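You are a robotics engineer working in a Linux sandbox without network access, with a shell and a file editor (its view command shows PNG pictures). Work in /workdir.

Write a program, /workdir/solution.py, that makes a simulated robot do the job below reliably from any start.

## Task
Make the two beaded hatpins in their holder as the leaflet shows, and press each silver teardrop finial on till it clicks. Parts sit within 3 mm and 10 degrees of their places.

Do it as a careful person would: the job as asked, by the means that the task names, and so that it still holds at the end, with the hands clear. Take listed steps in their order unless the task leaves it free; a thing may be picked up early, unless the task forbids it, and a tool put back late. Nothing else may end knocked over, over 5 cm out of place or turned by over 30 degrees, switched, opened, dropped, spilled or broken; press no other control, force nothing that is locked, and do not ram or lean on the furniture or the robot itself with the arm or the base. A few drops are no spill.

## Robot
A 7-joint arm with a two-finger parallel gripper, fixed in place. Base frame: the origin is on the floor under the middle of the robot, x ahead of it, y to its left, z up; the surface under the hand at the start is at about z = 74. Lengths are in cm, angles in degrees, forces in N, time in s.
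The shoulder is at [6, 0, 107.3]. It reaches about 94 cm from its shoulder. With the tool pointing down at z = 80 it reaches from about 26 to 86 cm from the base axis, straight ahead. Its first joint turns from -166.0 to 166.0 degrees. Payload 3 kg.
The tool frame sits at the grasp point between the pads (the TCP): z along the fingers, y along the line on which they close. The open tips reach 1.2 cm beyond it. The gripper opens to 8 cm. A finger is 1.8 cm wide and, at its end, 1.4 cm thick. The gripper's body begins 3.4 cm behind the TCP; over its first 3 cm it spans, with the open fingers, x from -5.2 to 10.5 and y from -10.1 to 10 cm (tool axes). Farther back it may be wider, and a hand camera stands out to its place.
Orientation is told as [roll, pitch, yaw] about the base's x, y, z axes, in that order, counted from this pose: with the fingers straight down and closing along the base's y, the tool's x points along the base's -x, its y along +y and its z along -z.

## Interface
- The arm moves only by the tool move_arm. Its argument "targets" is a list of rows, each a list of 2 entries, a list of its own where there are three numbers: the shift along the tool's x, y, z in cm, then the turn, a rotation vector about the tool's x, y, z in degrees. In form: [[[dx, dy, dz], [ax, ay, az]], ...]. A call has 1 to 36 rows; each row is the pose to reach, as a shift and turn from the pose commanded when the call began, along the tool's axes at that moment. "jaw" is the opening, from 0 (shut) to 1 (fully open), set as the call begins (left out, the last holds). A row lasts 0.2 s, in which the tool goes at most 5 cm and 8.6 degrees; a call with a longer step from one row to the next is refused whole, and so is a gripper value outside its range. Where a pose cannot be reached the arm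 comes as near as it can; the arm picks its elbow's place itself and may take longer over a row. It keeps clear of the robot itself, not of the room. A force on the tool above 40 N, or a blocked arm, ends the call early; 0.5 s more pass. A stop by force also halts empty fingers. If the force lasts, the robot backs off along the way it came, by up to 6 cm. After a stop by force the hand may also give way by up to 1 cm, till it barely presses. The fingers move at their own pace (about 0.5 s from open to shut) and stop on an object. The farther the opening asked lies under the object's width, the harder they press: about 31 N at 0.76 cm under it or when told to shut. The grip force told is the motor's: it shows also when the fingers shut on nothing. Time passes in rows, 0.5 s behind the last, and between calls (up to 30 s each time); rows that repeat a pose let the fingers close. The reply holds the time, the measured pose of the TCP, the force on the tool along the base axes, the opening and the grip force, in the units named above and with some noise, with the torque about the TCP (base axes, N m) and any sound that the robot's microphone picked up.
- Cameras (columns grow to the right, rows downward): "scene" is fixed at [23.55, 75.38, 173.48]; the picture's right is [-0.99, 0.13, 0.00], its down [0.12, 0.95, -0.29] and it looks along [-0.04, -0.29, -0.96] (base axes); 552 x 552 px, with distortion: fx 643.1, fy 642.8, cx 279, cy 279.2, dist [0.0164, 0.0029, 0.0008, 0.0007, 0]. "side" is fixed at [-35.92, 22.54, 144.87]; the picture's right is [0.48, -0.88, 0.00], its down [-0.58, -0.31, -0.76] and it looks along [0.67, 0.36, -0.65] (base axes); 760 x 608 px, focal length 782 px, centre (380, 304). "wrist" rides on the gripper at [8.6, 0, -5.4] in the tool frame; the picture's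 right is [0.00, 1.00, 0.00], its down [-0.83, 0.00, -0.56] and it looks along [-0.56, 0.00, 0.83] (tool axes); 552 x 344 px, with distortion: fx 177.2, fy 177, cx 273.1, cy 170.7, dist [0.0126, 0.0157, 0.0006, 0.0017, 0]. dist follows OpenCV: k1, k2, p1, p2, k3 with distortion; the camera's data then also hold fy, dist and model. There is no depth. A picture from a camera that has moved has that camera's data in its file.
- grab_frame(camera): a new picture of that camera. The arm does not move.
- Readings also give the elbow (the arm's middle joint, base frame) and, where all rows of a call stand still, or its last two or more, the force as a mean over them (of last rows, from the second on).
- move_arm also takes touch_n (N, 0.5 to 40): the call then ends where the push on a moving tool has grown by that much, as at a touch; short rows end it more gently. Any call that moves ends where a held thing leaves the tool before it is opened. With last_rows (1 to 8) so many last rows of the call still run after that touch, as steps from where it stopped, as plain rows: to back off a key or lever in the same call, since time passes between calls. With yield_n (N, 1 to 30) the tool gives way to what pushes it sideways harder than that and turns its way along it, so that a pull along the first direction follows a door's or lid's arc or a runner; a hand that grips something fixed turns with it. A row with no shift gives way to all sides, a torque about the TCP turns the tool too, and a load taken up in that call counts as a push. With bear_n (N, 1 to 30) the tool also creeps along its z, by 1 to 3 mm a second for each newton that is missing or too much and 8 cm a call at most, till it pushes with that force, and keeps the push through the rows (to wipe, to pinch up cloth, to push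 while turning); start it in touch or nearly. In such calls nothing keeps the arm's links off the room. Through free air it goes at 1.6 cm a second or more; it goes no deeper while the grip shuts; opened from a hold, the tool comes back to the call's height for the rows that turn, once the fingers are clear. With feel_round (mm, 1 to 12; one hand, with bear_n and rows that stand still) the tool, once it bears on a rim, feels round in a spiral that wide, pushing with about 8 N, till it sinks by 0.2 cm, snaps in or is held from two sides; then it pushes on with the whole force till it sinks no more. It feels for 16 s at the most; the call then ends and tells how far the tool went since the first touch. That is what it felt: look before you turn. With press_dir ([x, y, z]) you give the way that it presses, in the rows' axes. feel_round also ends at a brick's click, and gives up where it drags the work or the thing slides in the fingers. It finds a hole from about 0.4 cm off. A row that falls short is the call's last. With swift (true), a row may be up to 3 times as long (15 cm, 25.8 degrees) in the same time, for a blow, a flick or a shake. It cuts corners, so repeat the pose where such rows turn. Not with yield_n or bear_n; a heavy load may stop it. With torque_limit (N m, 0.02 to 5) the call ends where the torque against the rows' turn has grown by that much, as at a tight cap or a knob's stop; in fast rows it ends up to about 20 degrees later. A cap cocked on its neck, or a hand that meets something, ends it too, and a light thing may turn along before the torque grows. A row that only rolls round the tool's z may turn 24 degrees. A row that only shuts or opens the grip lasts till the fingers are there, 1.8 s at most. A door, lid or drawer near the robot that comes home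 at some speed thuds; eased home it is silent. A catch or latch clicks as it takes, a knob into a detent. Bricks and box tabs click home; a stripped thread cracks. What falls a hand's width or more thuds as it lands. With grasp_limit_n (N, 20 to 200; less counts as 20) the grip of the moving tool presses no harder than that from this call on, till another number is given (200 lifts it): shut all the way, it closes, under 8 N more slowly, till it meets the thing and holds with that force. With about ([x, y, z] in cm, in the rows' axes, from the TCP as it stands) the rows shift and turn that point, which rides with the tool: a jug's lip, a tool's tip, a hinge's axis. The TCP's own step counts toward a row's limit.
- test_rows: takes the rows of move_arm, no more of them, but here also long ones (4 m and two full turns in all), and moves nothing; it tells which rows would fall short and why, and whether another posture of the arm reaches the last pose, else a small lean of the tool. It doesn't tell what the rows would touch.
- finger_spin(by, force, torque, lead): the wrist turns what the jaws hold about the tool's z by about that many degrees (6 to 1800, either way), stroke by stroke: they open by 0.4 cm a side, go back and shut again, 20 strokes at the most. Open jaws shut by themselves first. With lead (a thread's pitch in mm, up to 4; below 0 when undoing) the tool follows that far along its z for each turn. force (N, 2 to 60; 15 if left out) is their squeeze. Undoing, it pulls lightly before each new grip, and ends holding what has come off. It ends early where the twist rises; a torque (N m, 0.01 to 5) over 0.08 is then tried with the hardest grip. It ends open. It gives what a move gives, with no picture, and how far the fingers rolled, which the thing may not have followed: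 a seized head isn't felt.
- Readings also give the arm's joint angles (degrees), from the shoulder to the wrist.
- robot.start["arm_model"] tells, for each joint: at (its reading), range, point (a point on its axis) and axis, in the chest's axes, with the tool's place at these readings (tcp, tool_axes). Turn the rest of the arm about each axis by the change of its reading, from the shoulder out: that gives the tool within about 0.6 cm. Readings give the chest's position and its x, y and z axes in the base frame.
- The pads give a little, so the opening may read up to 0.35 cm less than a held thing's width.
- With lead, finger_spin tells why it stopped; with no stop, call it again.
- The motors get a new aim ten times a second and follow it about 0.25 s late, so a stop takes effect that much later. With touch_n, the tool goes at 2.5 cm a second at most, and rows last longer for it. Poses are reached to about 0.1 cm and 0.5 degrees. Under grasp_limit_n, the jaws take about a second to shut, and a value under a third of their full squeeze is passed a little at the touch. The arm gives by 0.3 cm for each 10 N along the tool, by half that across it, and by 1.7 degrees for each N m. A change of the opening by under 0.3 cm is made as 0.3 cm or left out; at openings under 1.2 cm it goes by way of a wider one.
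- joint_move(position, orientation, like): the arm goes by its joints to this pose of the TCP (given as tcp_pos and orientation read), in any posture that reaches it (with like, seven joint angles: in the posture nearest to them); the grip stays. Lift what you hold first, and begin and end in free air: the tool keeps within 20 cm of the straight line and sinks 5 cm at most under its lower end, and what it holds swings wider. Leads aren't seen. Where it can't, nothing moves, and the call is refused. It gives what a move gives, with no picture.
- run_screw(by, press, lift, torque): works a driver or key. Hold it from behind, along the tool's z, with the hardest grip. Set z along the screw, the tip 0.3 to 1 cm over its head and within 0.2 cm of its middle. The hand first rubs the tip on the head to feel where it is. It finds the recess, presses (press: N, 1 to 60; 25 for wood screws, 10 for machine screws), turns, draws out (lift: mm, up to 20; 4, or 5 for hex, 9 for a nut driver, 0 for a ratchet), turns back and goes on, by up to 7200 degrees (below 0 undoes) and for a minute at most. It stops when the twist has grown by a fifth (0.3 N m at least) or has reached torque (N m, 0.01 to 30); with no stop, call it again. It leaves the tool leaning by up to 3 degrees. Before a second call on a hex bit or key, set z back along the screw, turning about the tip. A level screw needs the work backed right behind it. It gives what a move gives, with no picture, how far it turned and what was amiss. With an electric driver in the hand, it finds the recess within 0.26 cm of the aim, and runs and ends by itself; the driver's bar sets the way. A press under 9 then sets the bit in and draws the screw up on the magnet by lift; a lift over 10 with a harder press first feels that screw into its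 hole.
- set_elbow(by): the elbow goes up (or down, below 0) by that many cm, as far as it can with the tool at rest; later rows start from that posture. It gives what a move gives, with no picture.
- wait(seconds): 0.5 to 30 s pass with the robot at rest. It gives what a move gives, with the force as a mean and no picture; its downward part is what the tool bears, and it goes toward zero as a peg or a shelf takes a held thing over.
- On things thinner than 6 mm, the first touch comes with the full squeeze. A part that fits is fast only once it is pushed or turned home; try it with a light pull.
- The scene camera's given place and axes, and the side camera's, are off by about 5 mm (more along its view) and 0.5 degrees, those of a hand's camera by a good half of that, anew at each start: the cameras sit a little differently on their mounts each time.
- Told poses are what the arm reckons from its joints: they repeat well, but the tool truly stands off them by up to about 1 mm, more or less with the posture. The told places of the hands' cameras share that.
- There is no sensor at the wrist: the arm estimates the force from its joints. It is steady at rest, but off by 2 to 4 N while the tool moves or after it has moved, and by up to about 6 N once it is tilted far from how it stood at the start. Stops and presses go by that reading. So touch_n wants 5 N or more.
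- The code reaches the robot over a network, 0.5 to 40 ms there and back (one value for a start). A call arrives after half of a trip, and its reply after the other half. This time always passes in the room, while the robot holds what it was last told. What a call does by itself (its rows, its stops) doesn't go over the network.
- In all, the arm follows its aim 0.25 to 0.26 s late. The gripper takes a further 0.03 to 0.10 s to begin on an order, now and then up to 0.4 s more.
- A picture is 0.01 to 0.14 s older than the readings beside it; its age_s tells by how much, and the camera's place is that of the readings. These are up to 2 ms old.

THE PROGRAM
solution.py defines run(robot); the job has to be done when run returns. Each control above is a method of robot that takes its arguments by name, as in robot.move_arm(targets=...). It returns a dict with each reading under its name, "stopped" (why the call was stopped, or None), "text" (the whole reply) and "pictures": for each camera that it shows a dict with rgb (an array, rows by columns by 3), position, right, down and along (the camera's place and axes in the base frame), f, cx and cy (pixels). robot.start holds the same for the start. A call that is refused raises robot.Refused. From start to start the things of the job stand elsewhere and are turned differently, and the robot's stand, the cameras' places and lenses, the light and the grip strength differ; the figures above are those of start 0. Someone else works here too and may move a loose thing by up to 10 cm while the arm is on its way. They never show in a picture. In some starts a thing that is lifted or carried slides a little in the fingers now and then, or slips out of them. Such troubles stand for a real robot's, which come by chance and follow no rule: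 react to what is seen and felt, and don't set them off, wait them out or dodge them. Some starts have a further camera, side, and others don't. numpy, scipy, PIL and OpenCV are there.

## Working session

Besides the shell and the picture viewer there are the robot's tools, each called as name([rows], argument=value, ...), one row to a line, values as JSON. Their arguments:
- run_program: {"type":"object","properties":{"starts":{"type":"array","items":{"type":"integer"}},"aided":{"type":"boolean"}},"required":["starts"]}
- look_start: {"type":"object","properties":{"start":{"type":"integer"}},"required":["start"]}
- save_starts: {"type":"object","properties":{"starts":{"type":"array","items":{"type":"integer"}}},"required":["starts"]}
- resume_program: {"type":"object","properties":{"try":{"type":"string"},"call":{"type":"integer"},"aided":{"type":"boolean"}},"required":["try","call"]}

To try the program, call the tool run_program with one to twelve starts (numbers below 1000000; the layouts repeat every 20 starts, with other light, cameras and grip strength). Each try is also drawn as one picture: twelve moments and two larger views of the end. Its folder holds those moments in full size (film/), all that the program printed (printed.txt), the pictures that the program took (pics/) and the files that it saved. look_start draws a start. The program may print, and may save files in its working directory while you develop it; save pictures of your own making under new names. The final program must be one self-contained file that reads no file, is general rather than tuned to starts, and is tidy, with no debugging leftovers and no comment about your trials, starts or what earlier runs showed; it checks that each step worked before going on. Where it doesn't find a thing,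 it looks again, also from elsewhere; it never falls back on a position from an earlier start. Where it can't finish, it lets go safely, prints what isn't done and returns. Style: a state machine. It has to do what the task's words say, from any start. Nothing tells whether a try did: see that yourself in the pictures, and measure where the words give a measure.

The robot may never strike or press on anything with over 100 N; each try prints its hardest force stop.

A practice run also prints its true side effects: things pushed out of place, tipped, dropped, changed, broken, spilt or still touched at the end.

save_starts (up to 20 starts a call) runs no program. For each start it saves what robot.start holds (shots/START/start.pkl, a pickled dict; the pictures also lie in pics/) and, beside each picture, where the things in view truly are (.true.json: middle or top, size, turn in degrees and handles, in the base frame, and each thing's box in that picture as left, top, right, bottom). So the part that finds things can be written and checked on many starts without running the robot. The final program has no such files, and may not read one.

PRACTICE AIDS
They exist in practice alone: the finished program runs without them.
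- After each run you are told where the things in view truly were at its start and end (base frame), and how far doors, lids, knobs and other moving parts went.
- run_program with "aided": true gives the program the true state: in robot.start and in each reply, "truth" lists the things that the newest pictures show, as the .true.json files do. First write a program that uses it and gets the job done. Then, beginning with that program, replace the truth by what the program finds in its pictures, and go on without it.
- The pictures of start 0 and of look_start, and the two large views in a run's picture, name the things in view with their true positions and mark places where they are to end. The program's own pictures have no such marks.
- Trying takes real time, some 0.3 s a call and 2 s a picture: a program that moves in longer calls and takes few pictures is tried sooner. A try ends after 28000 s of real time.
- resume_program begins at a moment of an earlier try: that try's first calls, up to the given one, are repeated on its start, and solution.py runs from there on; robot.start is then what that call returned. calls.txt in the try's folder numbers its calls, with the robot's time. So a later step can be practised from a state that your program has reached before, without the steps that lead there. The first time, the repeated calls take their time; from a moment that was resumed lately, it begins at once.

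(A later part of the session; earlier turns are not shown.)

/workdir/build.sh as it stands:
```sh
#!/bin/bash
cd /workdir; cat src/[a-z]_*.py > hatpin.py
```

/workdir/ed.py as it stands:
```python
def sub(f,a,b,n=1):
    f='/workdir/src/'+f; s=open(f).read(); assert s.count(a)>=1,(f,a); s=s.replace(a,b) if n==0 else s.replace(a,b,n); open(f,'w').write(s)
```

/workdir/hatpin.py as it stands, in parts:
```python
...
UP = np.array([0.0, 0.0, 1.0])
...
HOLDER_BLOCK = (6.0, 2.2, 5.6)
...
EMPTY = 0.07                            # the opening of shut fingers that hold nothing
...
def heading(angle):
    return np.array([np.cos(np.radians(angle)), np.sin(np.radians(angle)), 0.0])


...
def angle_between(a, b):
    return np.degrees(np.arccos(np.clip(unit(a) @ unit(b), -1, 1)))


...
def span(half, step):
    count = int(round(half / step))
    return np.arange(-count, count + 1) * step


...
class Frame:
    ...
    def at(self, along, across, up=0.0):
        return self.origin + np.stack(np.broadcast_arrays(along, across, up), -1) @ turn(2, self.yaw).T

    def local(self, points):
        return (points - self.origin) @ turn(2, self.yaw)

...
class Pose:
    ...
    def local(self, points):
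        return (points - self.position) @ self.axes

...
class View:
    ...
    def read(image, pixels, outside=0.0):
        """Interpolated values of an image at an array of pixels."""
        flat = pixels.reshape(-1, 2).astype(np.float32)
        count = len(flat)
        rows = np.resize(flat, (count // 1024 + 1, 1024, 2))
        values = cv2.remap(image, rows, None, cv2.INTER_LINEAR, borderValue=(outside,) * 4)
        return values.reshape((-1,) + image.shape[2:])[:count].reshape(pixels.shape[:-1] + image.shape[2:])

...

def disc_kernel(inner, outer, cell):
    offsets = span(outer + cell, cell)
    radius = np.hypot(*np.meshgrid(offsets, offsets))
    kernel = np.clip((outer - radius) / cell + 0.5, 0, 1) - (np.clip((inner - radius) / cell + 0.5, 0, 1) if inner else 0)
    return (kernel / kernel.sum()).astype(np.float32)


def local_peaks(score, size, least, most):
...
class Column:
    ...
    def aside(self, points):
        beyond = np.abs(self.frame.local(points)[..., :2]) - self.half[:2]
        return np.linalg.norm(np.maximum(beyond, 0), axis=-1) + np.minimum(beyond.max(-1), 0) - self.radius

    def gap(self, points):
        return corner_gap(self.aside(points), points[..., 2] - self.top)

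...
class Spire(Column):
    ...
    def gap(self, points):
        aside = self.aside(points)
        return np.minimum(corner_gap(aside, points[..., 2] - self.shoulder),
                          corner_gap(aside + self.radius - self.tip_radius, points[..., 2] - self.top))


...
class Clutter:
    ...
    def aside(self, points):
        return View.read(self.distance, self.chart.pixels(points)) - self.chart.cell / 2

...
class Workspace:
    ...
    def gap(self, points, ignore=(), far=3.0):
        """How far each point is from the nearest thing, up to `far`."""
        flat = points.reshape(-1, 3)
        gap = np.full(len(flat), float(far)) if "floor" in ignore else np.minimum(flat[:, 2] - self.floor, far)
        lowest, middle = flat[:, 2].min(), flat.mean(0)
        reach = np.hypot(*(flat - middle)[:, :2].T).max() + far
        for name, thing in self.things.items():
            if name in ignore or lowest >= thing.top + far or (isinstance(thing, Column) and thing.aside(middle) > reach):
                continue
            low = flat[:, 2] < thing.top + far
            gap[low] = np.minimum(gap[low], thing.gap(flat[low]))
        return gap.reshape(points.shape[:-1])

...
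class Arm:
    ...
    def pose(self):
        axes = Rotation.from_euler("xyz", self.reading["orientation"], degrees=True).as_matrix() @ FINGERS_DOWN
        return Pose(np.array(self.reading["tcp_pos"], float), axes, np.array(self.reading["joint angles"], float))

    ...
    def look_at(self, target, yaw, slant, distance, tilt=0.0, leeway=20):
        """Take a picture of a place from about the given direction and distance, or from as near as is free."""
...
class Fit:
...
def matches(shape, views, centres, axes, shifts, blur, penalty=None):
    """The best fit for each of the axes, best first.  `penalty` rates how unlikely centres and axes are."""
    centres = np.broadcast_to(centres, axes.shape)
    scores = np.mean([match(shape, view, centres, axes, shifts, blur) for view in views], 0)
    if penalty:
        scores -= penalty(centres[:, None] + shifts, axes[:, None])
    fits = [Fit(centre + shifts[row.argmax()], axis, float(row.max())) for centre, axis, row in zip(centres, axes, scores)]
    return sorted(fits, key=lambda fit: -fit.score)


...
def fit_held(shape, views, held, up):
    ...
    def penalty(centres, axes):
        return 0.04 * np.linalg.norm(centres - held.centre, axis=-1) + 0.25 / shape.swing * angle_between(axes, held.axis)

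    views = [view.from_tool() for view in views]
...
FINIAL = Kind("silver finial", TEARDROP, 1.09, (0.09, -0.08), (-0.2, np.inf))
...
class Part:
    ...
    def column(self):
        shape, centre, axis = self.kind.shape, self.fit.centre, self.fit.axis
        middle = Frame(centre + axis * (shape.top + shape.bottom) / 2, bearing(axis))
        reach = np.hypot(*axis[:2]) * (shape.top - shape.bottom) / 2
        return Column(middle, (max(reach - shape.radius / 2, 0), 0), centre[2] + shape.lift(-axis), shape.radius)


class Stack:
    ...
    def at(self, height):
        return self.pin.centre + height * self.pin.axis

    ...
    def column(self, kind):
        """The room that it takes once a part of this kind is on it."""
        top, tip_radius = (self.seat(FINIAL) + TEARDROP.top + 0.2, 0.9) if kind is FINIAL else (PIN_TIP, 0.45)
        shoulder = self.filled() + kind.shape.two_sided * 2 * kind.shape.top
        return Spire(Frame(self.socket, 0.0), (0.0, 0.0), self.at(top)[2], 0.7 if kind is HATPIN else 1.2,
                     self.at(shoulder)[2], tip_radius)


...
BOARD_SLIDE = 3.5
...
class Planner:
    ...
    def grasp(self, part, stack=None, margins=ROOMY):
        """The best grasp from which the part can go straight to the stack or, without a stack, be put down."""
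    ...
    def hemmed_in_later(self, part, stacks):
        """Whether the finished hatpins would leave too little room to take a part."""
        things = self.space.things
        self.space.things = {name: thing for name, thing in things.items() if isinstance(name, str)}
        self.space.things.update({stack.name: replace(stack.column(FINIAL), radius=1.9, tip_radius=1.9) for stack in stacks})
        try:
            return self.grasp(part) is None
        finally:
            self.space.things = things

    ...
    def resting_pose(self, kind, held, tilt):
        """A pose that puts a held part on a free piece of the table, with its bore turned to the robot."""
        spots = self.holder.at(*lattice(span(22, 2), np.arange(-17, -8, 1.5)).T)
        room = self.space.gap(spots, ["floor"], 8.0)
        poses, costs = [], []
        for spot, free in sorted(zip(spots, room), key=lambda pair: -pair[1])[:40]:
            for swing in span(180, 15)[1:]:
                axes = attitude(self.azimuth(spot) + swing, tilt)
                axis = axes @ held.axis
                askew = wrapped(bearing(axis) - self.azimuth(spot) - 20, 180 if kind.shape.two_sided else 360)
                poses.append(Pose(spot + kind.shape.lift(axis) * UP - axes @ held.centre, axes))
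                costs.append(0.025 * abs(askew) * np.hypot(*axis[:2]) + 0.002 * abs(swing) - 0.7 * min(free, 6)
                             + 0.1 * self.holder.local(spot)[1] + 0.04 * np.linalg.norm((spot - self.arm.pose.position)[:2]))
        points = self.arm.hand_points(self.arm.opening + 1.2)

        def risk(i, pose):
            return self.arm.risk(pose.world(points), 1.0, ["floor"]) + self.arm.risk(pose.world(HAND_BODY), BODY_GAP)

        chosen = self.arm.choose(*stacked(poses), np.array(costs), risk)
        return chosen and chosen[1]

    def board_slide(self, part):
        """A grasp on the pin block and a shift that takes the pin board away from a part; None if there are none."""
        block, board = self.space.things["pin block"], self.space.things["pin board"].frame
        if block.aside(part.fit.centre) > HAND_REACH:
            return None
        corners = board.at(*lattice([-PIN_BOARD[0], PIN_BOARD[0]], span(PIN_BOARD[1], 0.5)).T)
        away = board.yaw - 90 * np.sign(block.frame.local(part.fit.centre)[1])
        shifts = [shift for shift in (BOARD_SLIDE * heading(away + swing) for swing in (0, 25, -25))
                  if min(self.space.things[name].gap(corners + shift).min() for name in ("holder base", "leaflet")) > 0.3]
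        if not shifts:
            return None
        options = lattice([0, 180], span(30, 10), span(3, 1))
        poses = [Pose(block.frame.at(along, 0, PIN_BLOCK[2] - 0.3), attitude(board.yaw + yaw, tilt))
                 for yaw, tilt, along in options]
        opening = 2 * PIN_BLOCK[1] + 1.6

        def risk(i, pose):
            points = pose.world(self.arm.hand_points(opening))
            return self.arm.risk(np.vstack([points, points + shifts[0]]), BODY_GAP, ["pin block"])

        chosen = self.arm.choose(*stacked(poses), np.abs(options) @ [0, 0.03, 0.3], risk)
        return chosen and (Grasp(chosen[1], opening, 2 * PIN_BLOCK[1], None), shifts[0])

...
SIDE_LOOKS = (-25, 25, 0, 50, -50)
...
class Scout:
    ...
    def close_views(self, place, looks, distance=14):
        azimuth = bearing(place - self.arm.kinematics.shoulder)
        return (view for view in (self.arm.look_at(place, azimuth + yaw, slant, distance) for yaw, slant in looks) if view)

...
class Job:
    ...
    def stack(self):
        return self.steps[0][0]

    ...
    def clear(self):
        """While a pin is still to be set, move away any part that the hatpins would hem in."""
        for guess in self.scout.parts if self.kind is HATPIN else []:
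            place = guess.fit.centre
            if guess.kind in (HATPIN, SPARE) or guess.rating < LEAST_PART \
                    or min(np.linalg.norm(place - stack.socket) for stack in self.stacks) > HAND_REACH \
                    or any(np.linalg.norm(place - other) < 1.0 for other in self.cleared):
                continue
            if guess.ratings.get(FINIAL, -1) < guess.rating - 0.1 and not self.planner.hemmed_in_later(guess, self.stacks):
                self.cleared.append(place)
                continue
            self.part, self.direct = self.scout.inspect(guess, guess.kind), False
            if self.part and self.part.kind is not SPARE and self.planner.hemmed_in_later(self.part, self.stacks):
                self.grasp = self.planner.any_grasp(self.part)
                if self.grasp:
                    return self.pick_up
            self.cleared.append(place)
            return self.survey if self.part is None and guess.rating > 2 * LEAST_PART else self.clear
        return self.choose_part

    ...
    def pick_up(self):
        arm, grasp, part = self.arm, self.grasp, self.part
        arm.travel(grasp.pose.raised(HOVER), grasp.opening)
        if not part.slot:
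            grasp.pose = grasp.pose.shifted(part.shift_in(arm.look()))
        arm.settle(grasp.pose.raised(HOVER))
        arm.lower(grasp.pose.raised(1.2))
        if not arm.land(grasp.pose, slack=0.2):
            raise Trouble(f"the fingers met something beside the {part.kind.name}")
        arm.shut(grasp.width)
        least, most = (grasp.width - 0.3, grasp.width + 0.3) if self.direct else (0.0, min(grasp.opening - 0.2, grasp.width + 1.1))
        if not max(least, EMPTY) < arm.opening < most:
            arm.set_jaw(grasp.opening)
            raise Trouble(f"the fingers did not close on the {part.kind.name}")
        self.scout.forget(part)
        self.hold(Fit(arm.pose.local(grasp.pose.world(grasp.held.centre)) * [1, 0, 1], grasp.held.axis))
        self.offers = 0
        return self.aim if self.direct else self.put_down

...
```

```bash
cd /workdir && cat src/x_scout.py; awk 'length>120{print FILENAME": "FNR": "length}' src/*.py
```

```text
# ---------------------------------------------------------------------------------------------- looking round

# Looks at the sockets: (shift along the holder, yaw from straight on, slant from straight down, tilt of the tool).
CALIBRATION_LOOKS = [(0, 0, 20, 0), (3, 0, 35, -5), (-3, 0, 0, 30), (0, 60, 5, 25), (0, 80, 30, 0),
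                     (0, 0, 35, 15), (0, -60, 5, 25), (0, -80, 30, 0)]
# Where the camera stands for the survey, along the holder and toward the leaflet, and how that varies when repeated.
SURVEY_PLACES = np.array([(0, -13), (-22, -13), (-22, 3), (0, 3), (22, 3), (22, -13)])
SURVEY_SHIFTS = np.array([(0, 0), (8, 4), (-8, 5), (11, -3), (-11, -3)])
SURVEY_HEIGHT = 25.0
# Looks at a part: (yaw from straight on, slant).  The later ones are for parts that remain in doubt.
CLOSE_LOOKS = [(0, 15), (-60, 35), (60, 35), (115, 30), (-105, 25), (180, 15), (25, 45), (-25, 0)]
# Looks at a hatpin: yaw from straight on.
SIDE_LOOKS = (-25, 25, 0, 50, -50)
LEAST_CANDIDATE, LEAST_OBSTACLE, LEAST_PART, LEAST_EVIDENCE = 0.06, 0.15, 0.14, 0.11


class Scout:
    """Finds the holder, the fixtures and the loose parts, and keeps the workspace up to date."""

    def __init__(self, arm):
        self.arm, self.space = arm, arm.space
        self.holder = self.sockets = self.pin_board = self.cloth = None
        self.parts = []
        self.slots = [-1, 1]                # of the pin board that may hold a pin
        self.verdicts = []                  # (kind, place, credit): what close looks for such a part have shown

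    def set_holder(self, sockets):
        """Take the holder's frame from its sockets: along it to the right, across it away from the robot."""
        middle = sockets.mean(0)
        if np.cross(sockets[1] - sockets[0], middle)[2] < 0:
            sockets = sockets[::-1]
        table = self.space.table = middle[2] - HOLDER_BLOCK[2]
        self.sockets = sockets
        self.holder = Frame(np.append(middle[:2], table), bearing(sockets[1] - sockets[0]))
        self.space.things["holder"] = Column(self.holder, HOLDER_BLOCK, table + HOLDER_BLOCK[2])
        self.space.things["holder base"] = Column(self.holder, HOLDER_BASE, table + HOLDER_BASE[2])
        self.space.things["leaflet"] = Leaflet(Frame(self.holder.at(0, 10), self.holder.yaw), np.inf)

    def find_holder(self, pictures):
        """Look from high over what the fixed cameras hint at, then all round, until two pictures agree."""
        arm = self.arm
        sightings = [find_sockets(View(picture))[:3] for name, picture in pictures.items() if name != "wrist"]
        hints = [places.mean(0) for _, places in sorted(sum(sightings, []), key=lambda pair: -pair[0])[:2]]
        looks = [(bearing(hint) + swing, np.clip(np.hypot(*hint[:2]) - 4, 45, 66))
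                 for hint in hints for swing in (0, -8, 8)]
        looks += [(bearing(arm.pose.position) + side * swing, radius)
                  for swing in range(6, 120, 12) for side in (-1, 1) for radius in (52, 64)]
        detours = 2
        for yaw, radius in looks:
            pose = Pose(radius * heading(yaw) + (NOMINAL_TABLE + 29) * UP, attitude(yaw, 15))
            pose.joints = next(arm.kinematics.postures(pose), None)
            if pose.joints is None:
                continue
            view = arm.look_from(pose)
            if view is None and detours:
                detours -= 1
                with suppress(NoWay):
                    arm.come_round(pose)
                    view = arm.look_from(pose)
            pairs = find_sockets(view)[:3] if view else []
            for _, places in pairs:
                if any(min(np.abs(other - places).max(), np.abs(other[::-1] - places).max()) < 2.0
                       for earlier in sightings for _, other in earlier):
                    self.set_holder(places)
                    return
            sightings.append(pairs)
        raise Trouble("the holder was not found")

    def touch_holder(self):
        """Feel the height of the holder's top, between the sockets, with the shut fingertips."""
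        arm, tilts = self.arm, np.array([10, 0, -10])
        near = [Pose(self.holder.at(0, 0, HOLDER_BLOCK[2] + finger_drop(np.zeros(3), tilt) + 2),
                     attitude(self.holder.yaw + 90, tilt)) for tilt in tilts]
        chosen = arm.choose(*stacked(near), -0.2 * tilts, lambda i, pose: 0.0)
        if chosen is None:
            raise Trouble("the holder is out of reach")
        arm.travel(chosen[1], 0.0)
        touched = not arm.feel(chosen[1].raised(-4), slack=0.2)
        top = arm.pose.position[2] - finger_drop(np.zeros(3), tilts[chosen[0]])
        arm.withdraw()
        if not touched:
            raise Trouble("the holder's top is not where it seemed to be")
        self.set_holder(np.column_stack([self.sockets[:, :2], [top, top]]))

    def calibrate(self):
        """Find the wrist camera's mount and the exact places of the sockets."""
        views = [self.arm.look_at(self.holder.at(along, 0, HOLDER_BLOCK[2]), self.holder.yaw + 90 + yaw, slant, 16, tilt)
                 for along, yaw, slant, tilt in CALIBRATION_LOOKS]
        views = [view for view in views if view]
        if len(views) < 4:
            raise Trouble("the holder cannot be looked at")
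        pairs = find_sockets(views[0], self.space.table)
        if pairs and np.linalg.norm(pairs[0][1].mean(0) - self.sockets.mean(0)) < 3:
            self.set_holder(pairs[0][1])
        mount, sockets, misfit = calibrate(views, self.sockets)
        if misfit > 0.1 or abs(np.linalg.norm(sockets[1] - sockets[0]) - 2 * SOCKET_OFFSET) > 0.2:
            raise Trouble("the pictures of the sockets do not agree")
        self.arm.mount = mount
        self.set_holder(sockets)

    def survey(self, repeat, pins_missing):
        """Chart the table anew.  When it is repeated, a pin that is still missing may lie anywhere."""
        self.space.floor = self.space.table + TALLEST_PART
        chart = self.chart_table(self.survey_views(repeat))
        self.find_parts(chart, SMALL_KINDS + [HATPIN] * (pins_missing and repeat > 0))

    def survey_views(self, repeat):
        views = []
        for along, across in SURVEY_PLACES + SURVEY_SHIFTS[repeat % len(SURVEY_SHIFTS)]:
            for share in (1.0, 0.8, 0.6):
                place = self.holder.at(along * share, across - 15 * (1 - share), 6)
                view = self.arm.look_at(place, self.holder.yaw + 90, 0, SURVEY_HEIGHT - 6, 20)
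                if view:
                    views.append(view)
                    break
        if len(views) < 3:
            raise Trouble("the table cannot be looked at")
        return views

    def chart_table(self, views):
        """Enter the leaflet, the boards and the clutter in the workspace."""
        space, table = self.space, self.space.table
        chart = Chart(self.holder, views, space)
        leaflet, bead_board = chart.find_leaflet(), chart.find_board(BEAD_BOARD)
        pin_board = chart.find_pin_board(bead_board)
        if pin_board is None:
            raise Trouble("the pin board was not found")
        if leaflet:
            space.things["leaflet"] = Leaflet(leaflet, LEAFLET_HALF_WIDTH + 1)
        if bead_board:
            space.things["bead board"] = Column(bead_board, BEAD_BOARD, table + BOARD_HEIGHT)
            space.things["pegs"] = Pegs(bead_board, table + PEG_HEIGHT)
        block = Frame(pin_board.at(0, PIN_BLOCK_OFFSET), pin_board.yaw)
        space.things["pin board"] = Column(pin_board, PIN_BOARD, table + BOARD_HEIGHT)
        space.things["pin block"] = Column(block, PIN_BLOCK, table + PIN_BLOCK[2])
        space.things["clutter"] = Clutter(chart, chart.find_clutter(), table + CLUTTER_HEIGHT)
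        self.pin_board, self.cloth = pin_board, chart.cloth
        return chart

    def find_parts(self, chart, kinds):
        for part in list(self.parts):
            self.forget(part)
        self.space.floor = self.space.table
        slots = {slot: self.pin_board.at(slot * PIN_SPACING / 2, PIN_BLOCK_OFFSET, COLLAR_STORED) for slot in (-1, 1)}
        parts = []
        for place in chart.find_places(np.vstack([self.sockets, *slots.values()])):
            views = [view for view, usable in zip(chart.views, chart.usable(place[None])) if usable[0]]
            parts += [Part.identify(views, place, kinds, self.space, self.cloth)] if views else []
        for part in sorted(parts, key=lambda part: -part.rating):
            if min(self.space.things[name].aside(part.fit.centre) for name in ("holder base", "pin block")) < 0.3:
                part.ratings = {kind: rating - 0.1 for kind, rating in part.ratings.items()}
            if part.rating > LEAST_CANDIDATE and self.space.gap(part.fit.centre, ["pegs"]) > 0.15:
                self.note(part)
        for slot in self.slots:
            self.note(Part({HATPIN: 0.4}, Fit(slots[slot], UP), slot))

    def note(self, part):
        """Enter a part, in the stead of any poorer sighting in the same place."""
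        column = part.column()
        for other in list(self.parts):
            if other.rating < part.rating and not other.slot and column.gap(other.fit.centre) < 0.3:
                self.forget(other)
        self.parts.append(part)
        if part.rating > LEAST_OBSTACLE:
            self.space.things[part] = column

    def forget(self, part):
        self.parts.remove(part)
        self.space.things.pop(part, None)

    def forget_pins(self):
        """Once both pins stand in the holder, none is left in the pin board or on the table."""
        self.slots = []
        for part in [part for part in self.parts if part.kind is HATPIN]:
            self.forget(part)

    def promise(self, part, kind):
        """How likely a sighting is a part of this kind."""
        rating = part.ratings.get(kind, -1.0)
        if rating < max(LEAST_CANDIDATE, part.rating - 0.2):
            return -np.inf
        return rating + sum(credit for other, place, credit in self.verdicts
                            if other is kind and np.linalg.norm(place - part.fit.centre) < 1.0)

    def find(self, kind):
        """A part of this kind, well measured."""
        for guess in sorted(self.parts, key=lambda part: -self.promise(part, kind))[:3]:
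            promise = self.promise(guess, kind)
            if promise == -np.inf or guess not in self.parts:
                continue
            part = self.inspect(guess, kind)
            if part and part.kind is kind:
                return part
            if promise > 2 * LEAST_PART and part is None:
                raise Trouble(f"the {kind.name} has gone from its place")
        raise Trouble(f"no {kind.name} is to be seen")

    def close_views(self, place, looks, distance=14):
        azimuth = bearing(place - self.arm.kinematics.shoulder)
        return (view for view in (self.arm.look_at(place, azimuth + yaw, slant, distance) for yaw, slant in looks) if view)

    def sees_on(self, stack, kind):
        """Whether a part of this kind is uppermost on a hatpin; it is looked at from more sides while in doubt."""
        target, views, evidence = stack.at(stack.seat(kind) + 0.5), [], None
        for view in filter(None, (self.arm.look_at(target, self.holder.yaw + 90 + yaw, 55, 13, -10) for yaw in SIDE_LOOKS)):
            views.append(view)
            evidence = stack.evidence(views, kind, self.cloth)
            if len(views) > 1 and abs(evidence - LEAST_EVIDENCE) > 0.06:
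                break
        if evidence is None:
            raise Trouble(f"the {stack.name} cannot be looked at")
        return evidence > LEAST_EVIDENCE

    def inspect(self, guess, kind):
        """Look closely at what may be a part of this kind; returns what it is, well measured, or None."""
        part = self.inspect_stored_pin(guess) if guess.slot else self.inspect_resting(guess, kind)
        self.verdicts.append((kind, guess.fit.centre, 0.1 if part and part.kind is kind else -0.2))
        self.forget(guess)
        if part:
            self.note(part)
        return part

    def inspect_stored_pin(self, guess):
        place = guess.fit.centre
        views = list(islice(self.close_views(place + 3 * UP, [(0, 40), (-55, 40), (55, 40), (110, 35), (-100, 35)], 12), 3))
        fit = fit_standing_pin(PIN, views, place, 0.35) if len(views) > 1 else None
        return replace(guess, fit=fit) if fit and fit.score > 0.0 else None

    def inspect_resting(self, guess, kind):
        place, views, part = guess.fit.centre, [], None
        source = self.close_views(place, CLOSE_LOOKS, 18 if kind is HATPIN else 14)
        for count in (3, 2):
            views += islice(source, count)
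            if len(views) < 2:
                return None
            part = Part.identify(views, place, set(SMALL_KINDS + [kind]), self.space, self.cloth)
            if part.rating < LEAST_CANDIDATE:
                return None
            part.fit = fit_resting(part.kind.shape, views, part.fit.centre, self.space, 0.5)
            if part.fit.score > 2 * LEAST_PART and part.fit.lead > 0.04:
                break
        return part if part.fit.score > LEAST_PART else None
src/c_holder.py: 5: 122
src/d_space.py: 104: 122
src/f_fit.py: 148: 123
src/f_fit.py: 229: 122
src/i_plan.py: 159: 125
src/i_plan.py: 199: 125
src/i_plan.py: 216: 122
src/x_scout.py: 89: 121
src/x_scout.py: 202: 123
src/x_scout.py: 207: 124
src/x_scout.py: 227: 124
src/y_job.py: 83: 123
src/y_job.py: 137: 131
```

```bash
cd /workdir && cp -r src src_v6 && cp hatpin.py hatpin_v6.py && python3 - <<'E'
from ed import sub
sub('c_holder.py','''def disc_kernel(inner, outer, cell):
    offsets = span(outer + cell, cell)
    radius = np.hypot(*np.meshgrid(offsets, offsets))
    kernel = np.clip((outer - radius) / cell + 0.5, 0, 1) - (np.clip((inner - radius) / cell + 0.5, 0, 1) if inner else 0)
''','''
def disc_kernel(inner, outer, cell):
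    offsets = span(outer + cell, cell)
    radius = np.hypot(*np.meshgrid(offsets, offsets))
    hole = np.clip((inner - radius) / cell + 0.5, 0, 1) if inner else 0
    kernel = np.clip((outer - radius) / cell + 0.5, 0, 1) - hole
''')
sub('d_space.py','''            if name in ignore or lowest >= thing.top + far or (isinstance(thing, Column) and thing.aside(middle) > reach):
''','''            if name in ignore or lowest >= thing.top + far \\
                    or (isinstance(thing, Column) and thing.aside(middle) > reach):
''')
sub('f_fit.py','''    fits = [Fit(centre + shifts[row.argmax()], axis, float(row.max())) for centre, axis, row in zip(centres, axes, scores)]
''','''    fits = [Fit(centre + shifts[row.argmax()], axis, float(row.max()))
            for centre, axis, row in zip(centres, axes, scores)]
''')
sub('f_fit.py','''        return 0.04 * np.linalg.norm(centres - held.centre, axis=-1) + 0.25 / shape.swing * angle_between(axes, held.axis)
''','''        return 0.04 * np.linalg.norm(centres - held.centre, axis=-1) \\
            + 0.25 / shape.swing * angle_between(axes, held.axis)
''')
sub('i_plan.py','''        self.space.things.update({stack.name: replace(stack.column(FINIAL), radius=1.9, tip_radius=1.9) for stack in stacks})
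''','''        for stack in stacks:
            self.space.things[stack.name] = replace(stack.column(FINIAL), radius=1.9, tip_radius=1.9)
''')
sub('i_plan.py','''                costs.append(0.025 * abs(askew) * np.hypot(*axis[:2]) + 0.002 * abs(swing) - 0.7 * min(free, 6)
                             + 0.1 * self.holder.local(spot)[1] + 0.04 * np.linalg.norm((spot - self.arm.pose.position)[:2]))
''','''                way = np.linalg.norm((spot - self.arm.pose.position)[:2])
                costs.append(0.025 * abs(askew) * np.hypot(*axis[:2]) + 0.002 * abs(swing) - 0.7 * min(free, 6)
                             + 0.1 * self.holder.local(spot)[1] + 0.04 * way)
''')
sub('i_plan.py','''        shifts = [shift for shift in (BOARD_SLIDE * heading(away + swing) for swing in (0, 25, -25))
                  if min(self.space.things[name].gap(corners + shift).min() for name in ("holder base", "leaflet")) > 0.3]
''','''        neighbours = [self.space.things[name] for name in ("holder base", "leaflet")]
        shifts = [shift for shift in (BOARD_SLIDE * heading(away + swing) for swing in (0, 25, -25))
                  if min(thing.gap(corners + shift).min() for thing in neighbours) > 0.3]
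''')
sub('x_scout.py','''        views = [self.arm.look_at(self.holder.at(along, 0, HOLDER_BLOCK[2]), self.holder.yaw + 90 + yaw, slant, 16, tilt)
''','''        holder = self.holder
        views = [self.arm.look_at(holder.at(along, 0, HOLDER_BLOCK[2]), holder.yaw + 90 + yaw, slant, 16, tilt)
''')
sub('x_scout.py','''        return (view for view in (self.arm.look_at(place, azimuth + yaw, slant, distance) for yaw, slant in looks) if view)
''','''        return filter(None, (self.arm.look_at(place, azimuth + yaw, slant, distance) for yaw, slant in looks))
''')
sub('x_scout.py','''        for view in filter(None, (self.arm.look_at(target, self.holder.yaw + 90 + yaw, 55, 13, -10) for yaw in SIDE_LOOKS)):
''','''        looks = (self.arm.look_at(target, self.holder.yaw + 90 + yaw, 55, 13, -10) for yaw in SIDE_LOOKS)
        for view in filter(None, looks):
''')
sub('x_scout.py','''self.close_views(place + 3 * UP, [(0, 40), (-55, 40), (55, 40), (110, 35), (-100, 35)], 12), 3))''','''self.close_views(place + 3 * UP, PIN_LOOKS, 12), 3))''')
sub('x_scout.py','''# Looks at a hatpin: yaw from straight on.
''','''PIN_LOOKS = [(0, 40), (-55, 40), (55, 40), (110, 35), (-100, 35)]
# Looks at a hatpin: yaw from straight on.
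''')
sub('y_job.py','''            if guess.ratings.get(FINIAL, -1) < guess.rating - 0.1 and not self.planner.hemmed_in_later(guess, self.stacks):
''','''            may_be_finial = guess.ratings.get(FINIAL, -1) >= guess.rating - 0.1
            if not may_be_finial and not self.planner.hemmed_in_later(guess, self.stacks):
''')
sub('y_job.py','''        least, most = (grasp.width - 0.3, grasp.width + 0.3) if self.direct else (0.0, min(grasp.opening - 0.2, grasp.width + 1.1))
        if not max(least, EMPTY) < arm.opening < most:
''','''        if self.direct:
            least, most = max(grasp.width - 0.3, EMPTY), grasp.width + 0.3
        else:
            least, most = EMPTY, min(grasp.opening - 0.2, grasp.width + 1.1)
        if not least < arm.opening < most:
''')
E
./build.sh; awk 'length>120{print FILENAME": "FNR": "length}' hatpin.py; python3 -c "import hatpin"; grep -n -B4 -A2 "def disc_kernel" hatpin.py; grep -n -B6 "free space" hatpin.py | head -12; diff hatpin_v6.py hatpin.py | wc -l
python3 - <<'E'
import ast,re
s=open('/workdir/hatpin.py').read()
t=ast.parse(s)
names=set()
for n in ast.walk(t):
    if isinstance(n,(ast.FunctionDef,ast.ClassDef)): names.add(n.name)
    if isinstance(n,ast.Name) and isinstance(n.ctx,ast.Store): names.add(n.id)
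    if isinstance(n,ast.Attribute) and isinstance(n.ctx,ast.Store): names.add(n.attr)
    if isinstance(n,ast.alias): names.add(n.asname or n.name)
for n in sorted(names):
    if len(re.findall(r'\b'+re.escape(n)+r'\b',s))<2: print('unused?',n)
print(re.findall(r'truth|open\(|pickle|\.load\(|imread',s))
E
```

```text
258-        across = np.maximum(np.sqrt(np.maximum(xx + yy - along, 0)) - np.sqrt(along), 0)
259-        return across / (across + EDGE_CONTRAST)
260-
261-
262:def disc_kernel(inner, outer, cell):
263-    offsets = span(outer + cell, cell)
264-    radius = np.hypot(*np.meshgrid(offsets, offsets))
297-            if np.median(wood[:, 0] - wood[:, 1]) > 0.05:
298-                pairs.append((min(score[tuple(first)], score[tuple(second)]) - odd, np.array(places)))
299-    return sorted((pair for pair in pairs if pair[0] > 0.03), key=lambda pair: -pair[0])
300-
301-
302-
303:# ---------------------------------------------------------------------------------------------- free space
73
[]
```

```bash
cd /workdir && python3 - <<'E'
s=open('src/c_holder.py').read().rstrip('\n')+'\n'
open('src/c_holder.py','w').write(s)
E
./build.sh; sed -n 296,304p hatpin.py; cp hatpin.py solution.py; python3 -c "import solution; print(solution.run)"; md5sum solution.py
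```

```text
            odd = np.abs(wood - np.median(wood, 0)).mean()
            if np.median(wood[:, 0] - wood[:, 1]) > 0.05:
                pairs.append((min(score[tuple(first)], score[tuple(second)]) - odd, np.array(places)))
    return sorted((pair for pair in pairs if pair[0] > 0.03), key=lambda pair: -pair[0])


# ---------------------------------------------------------------------------------------------- free space

def corner_gap(aside, above):
<function run at 0x7f5872f38c20>
3dfde4b22bbc539cdfd46c7c2702b15b  solution.py
```

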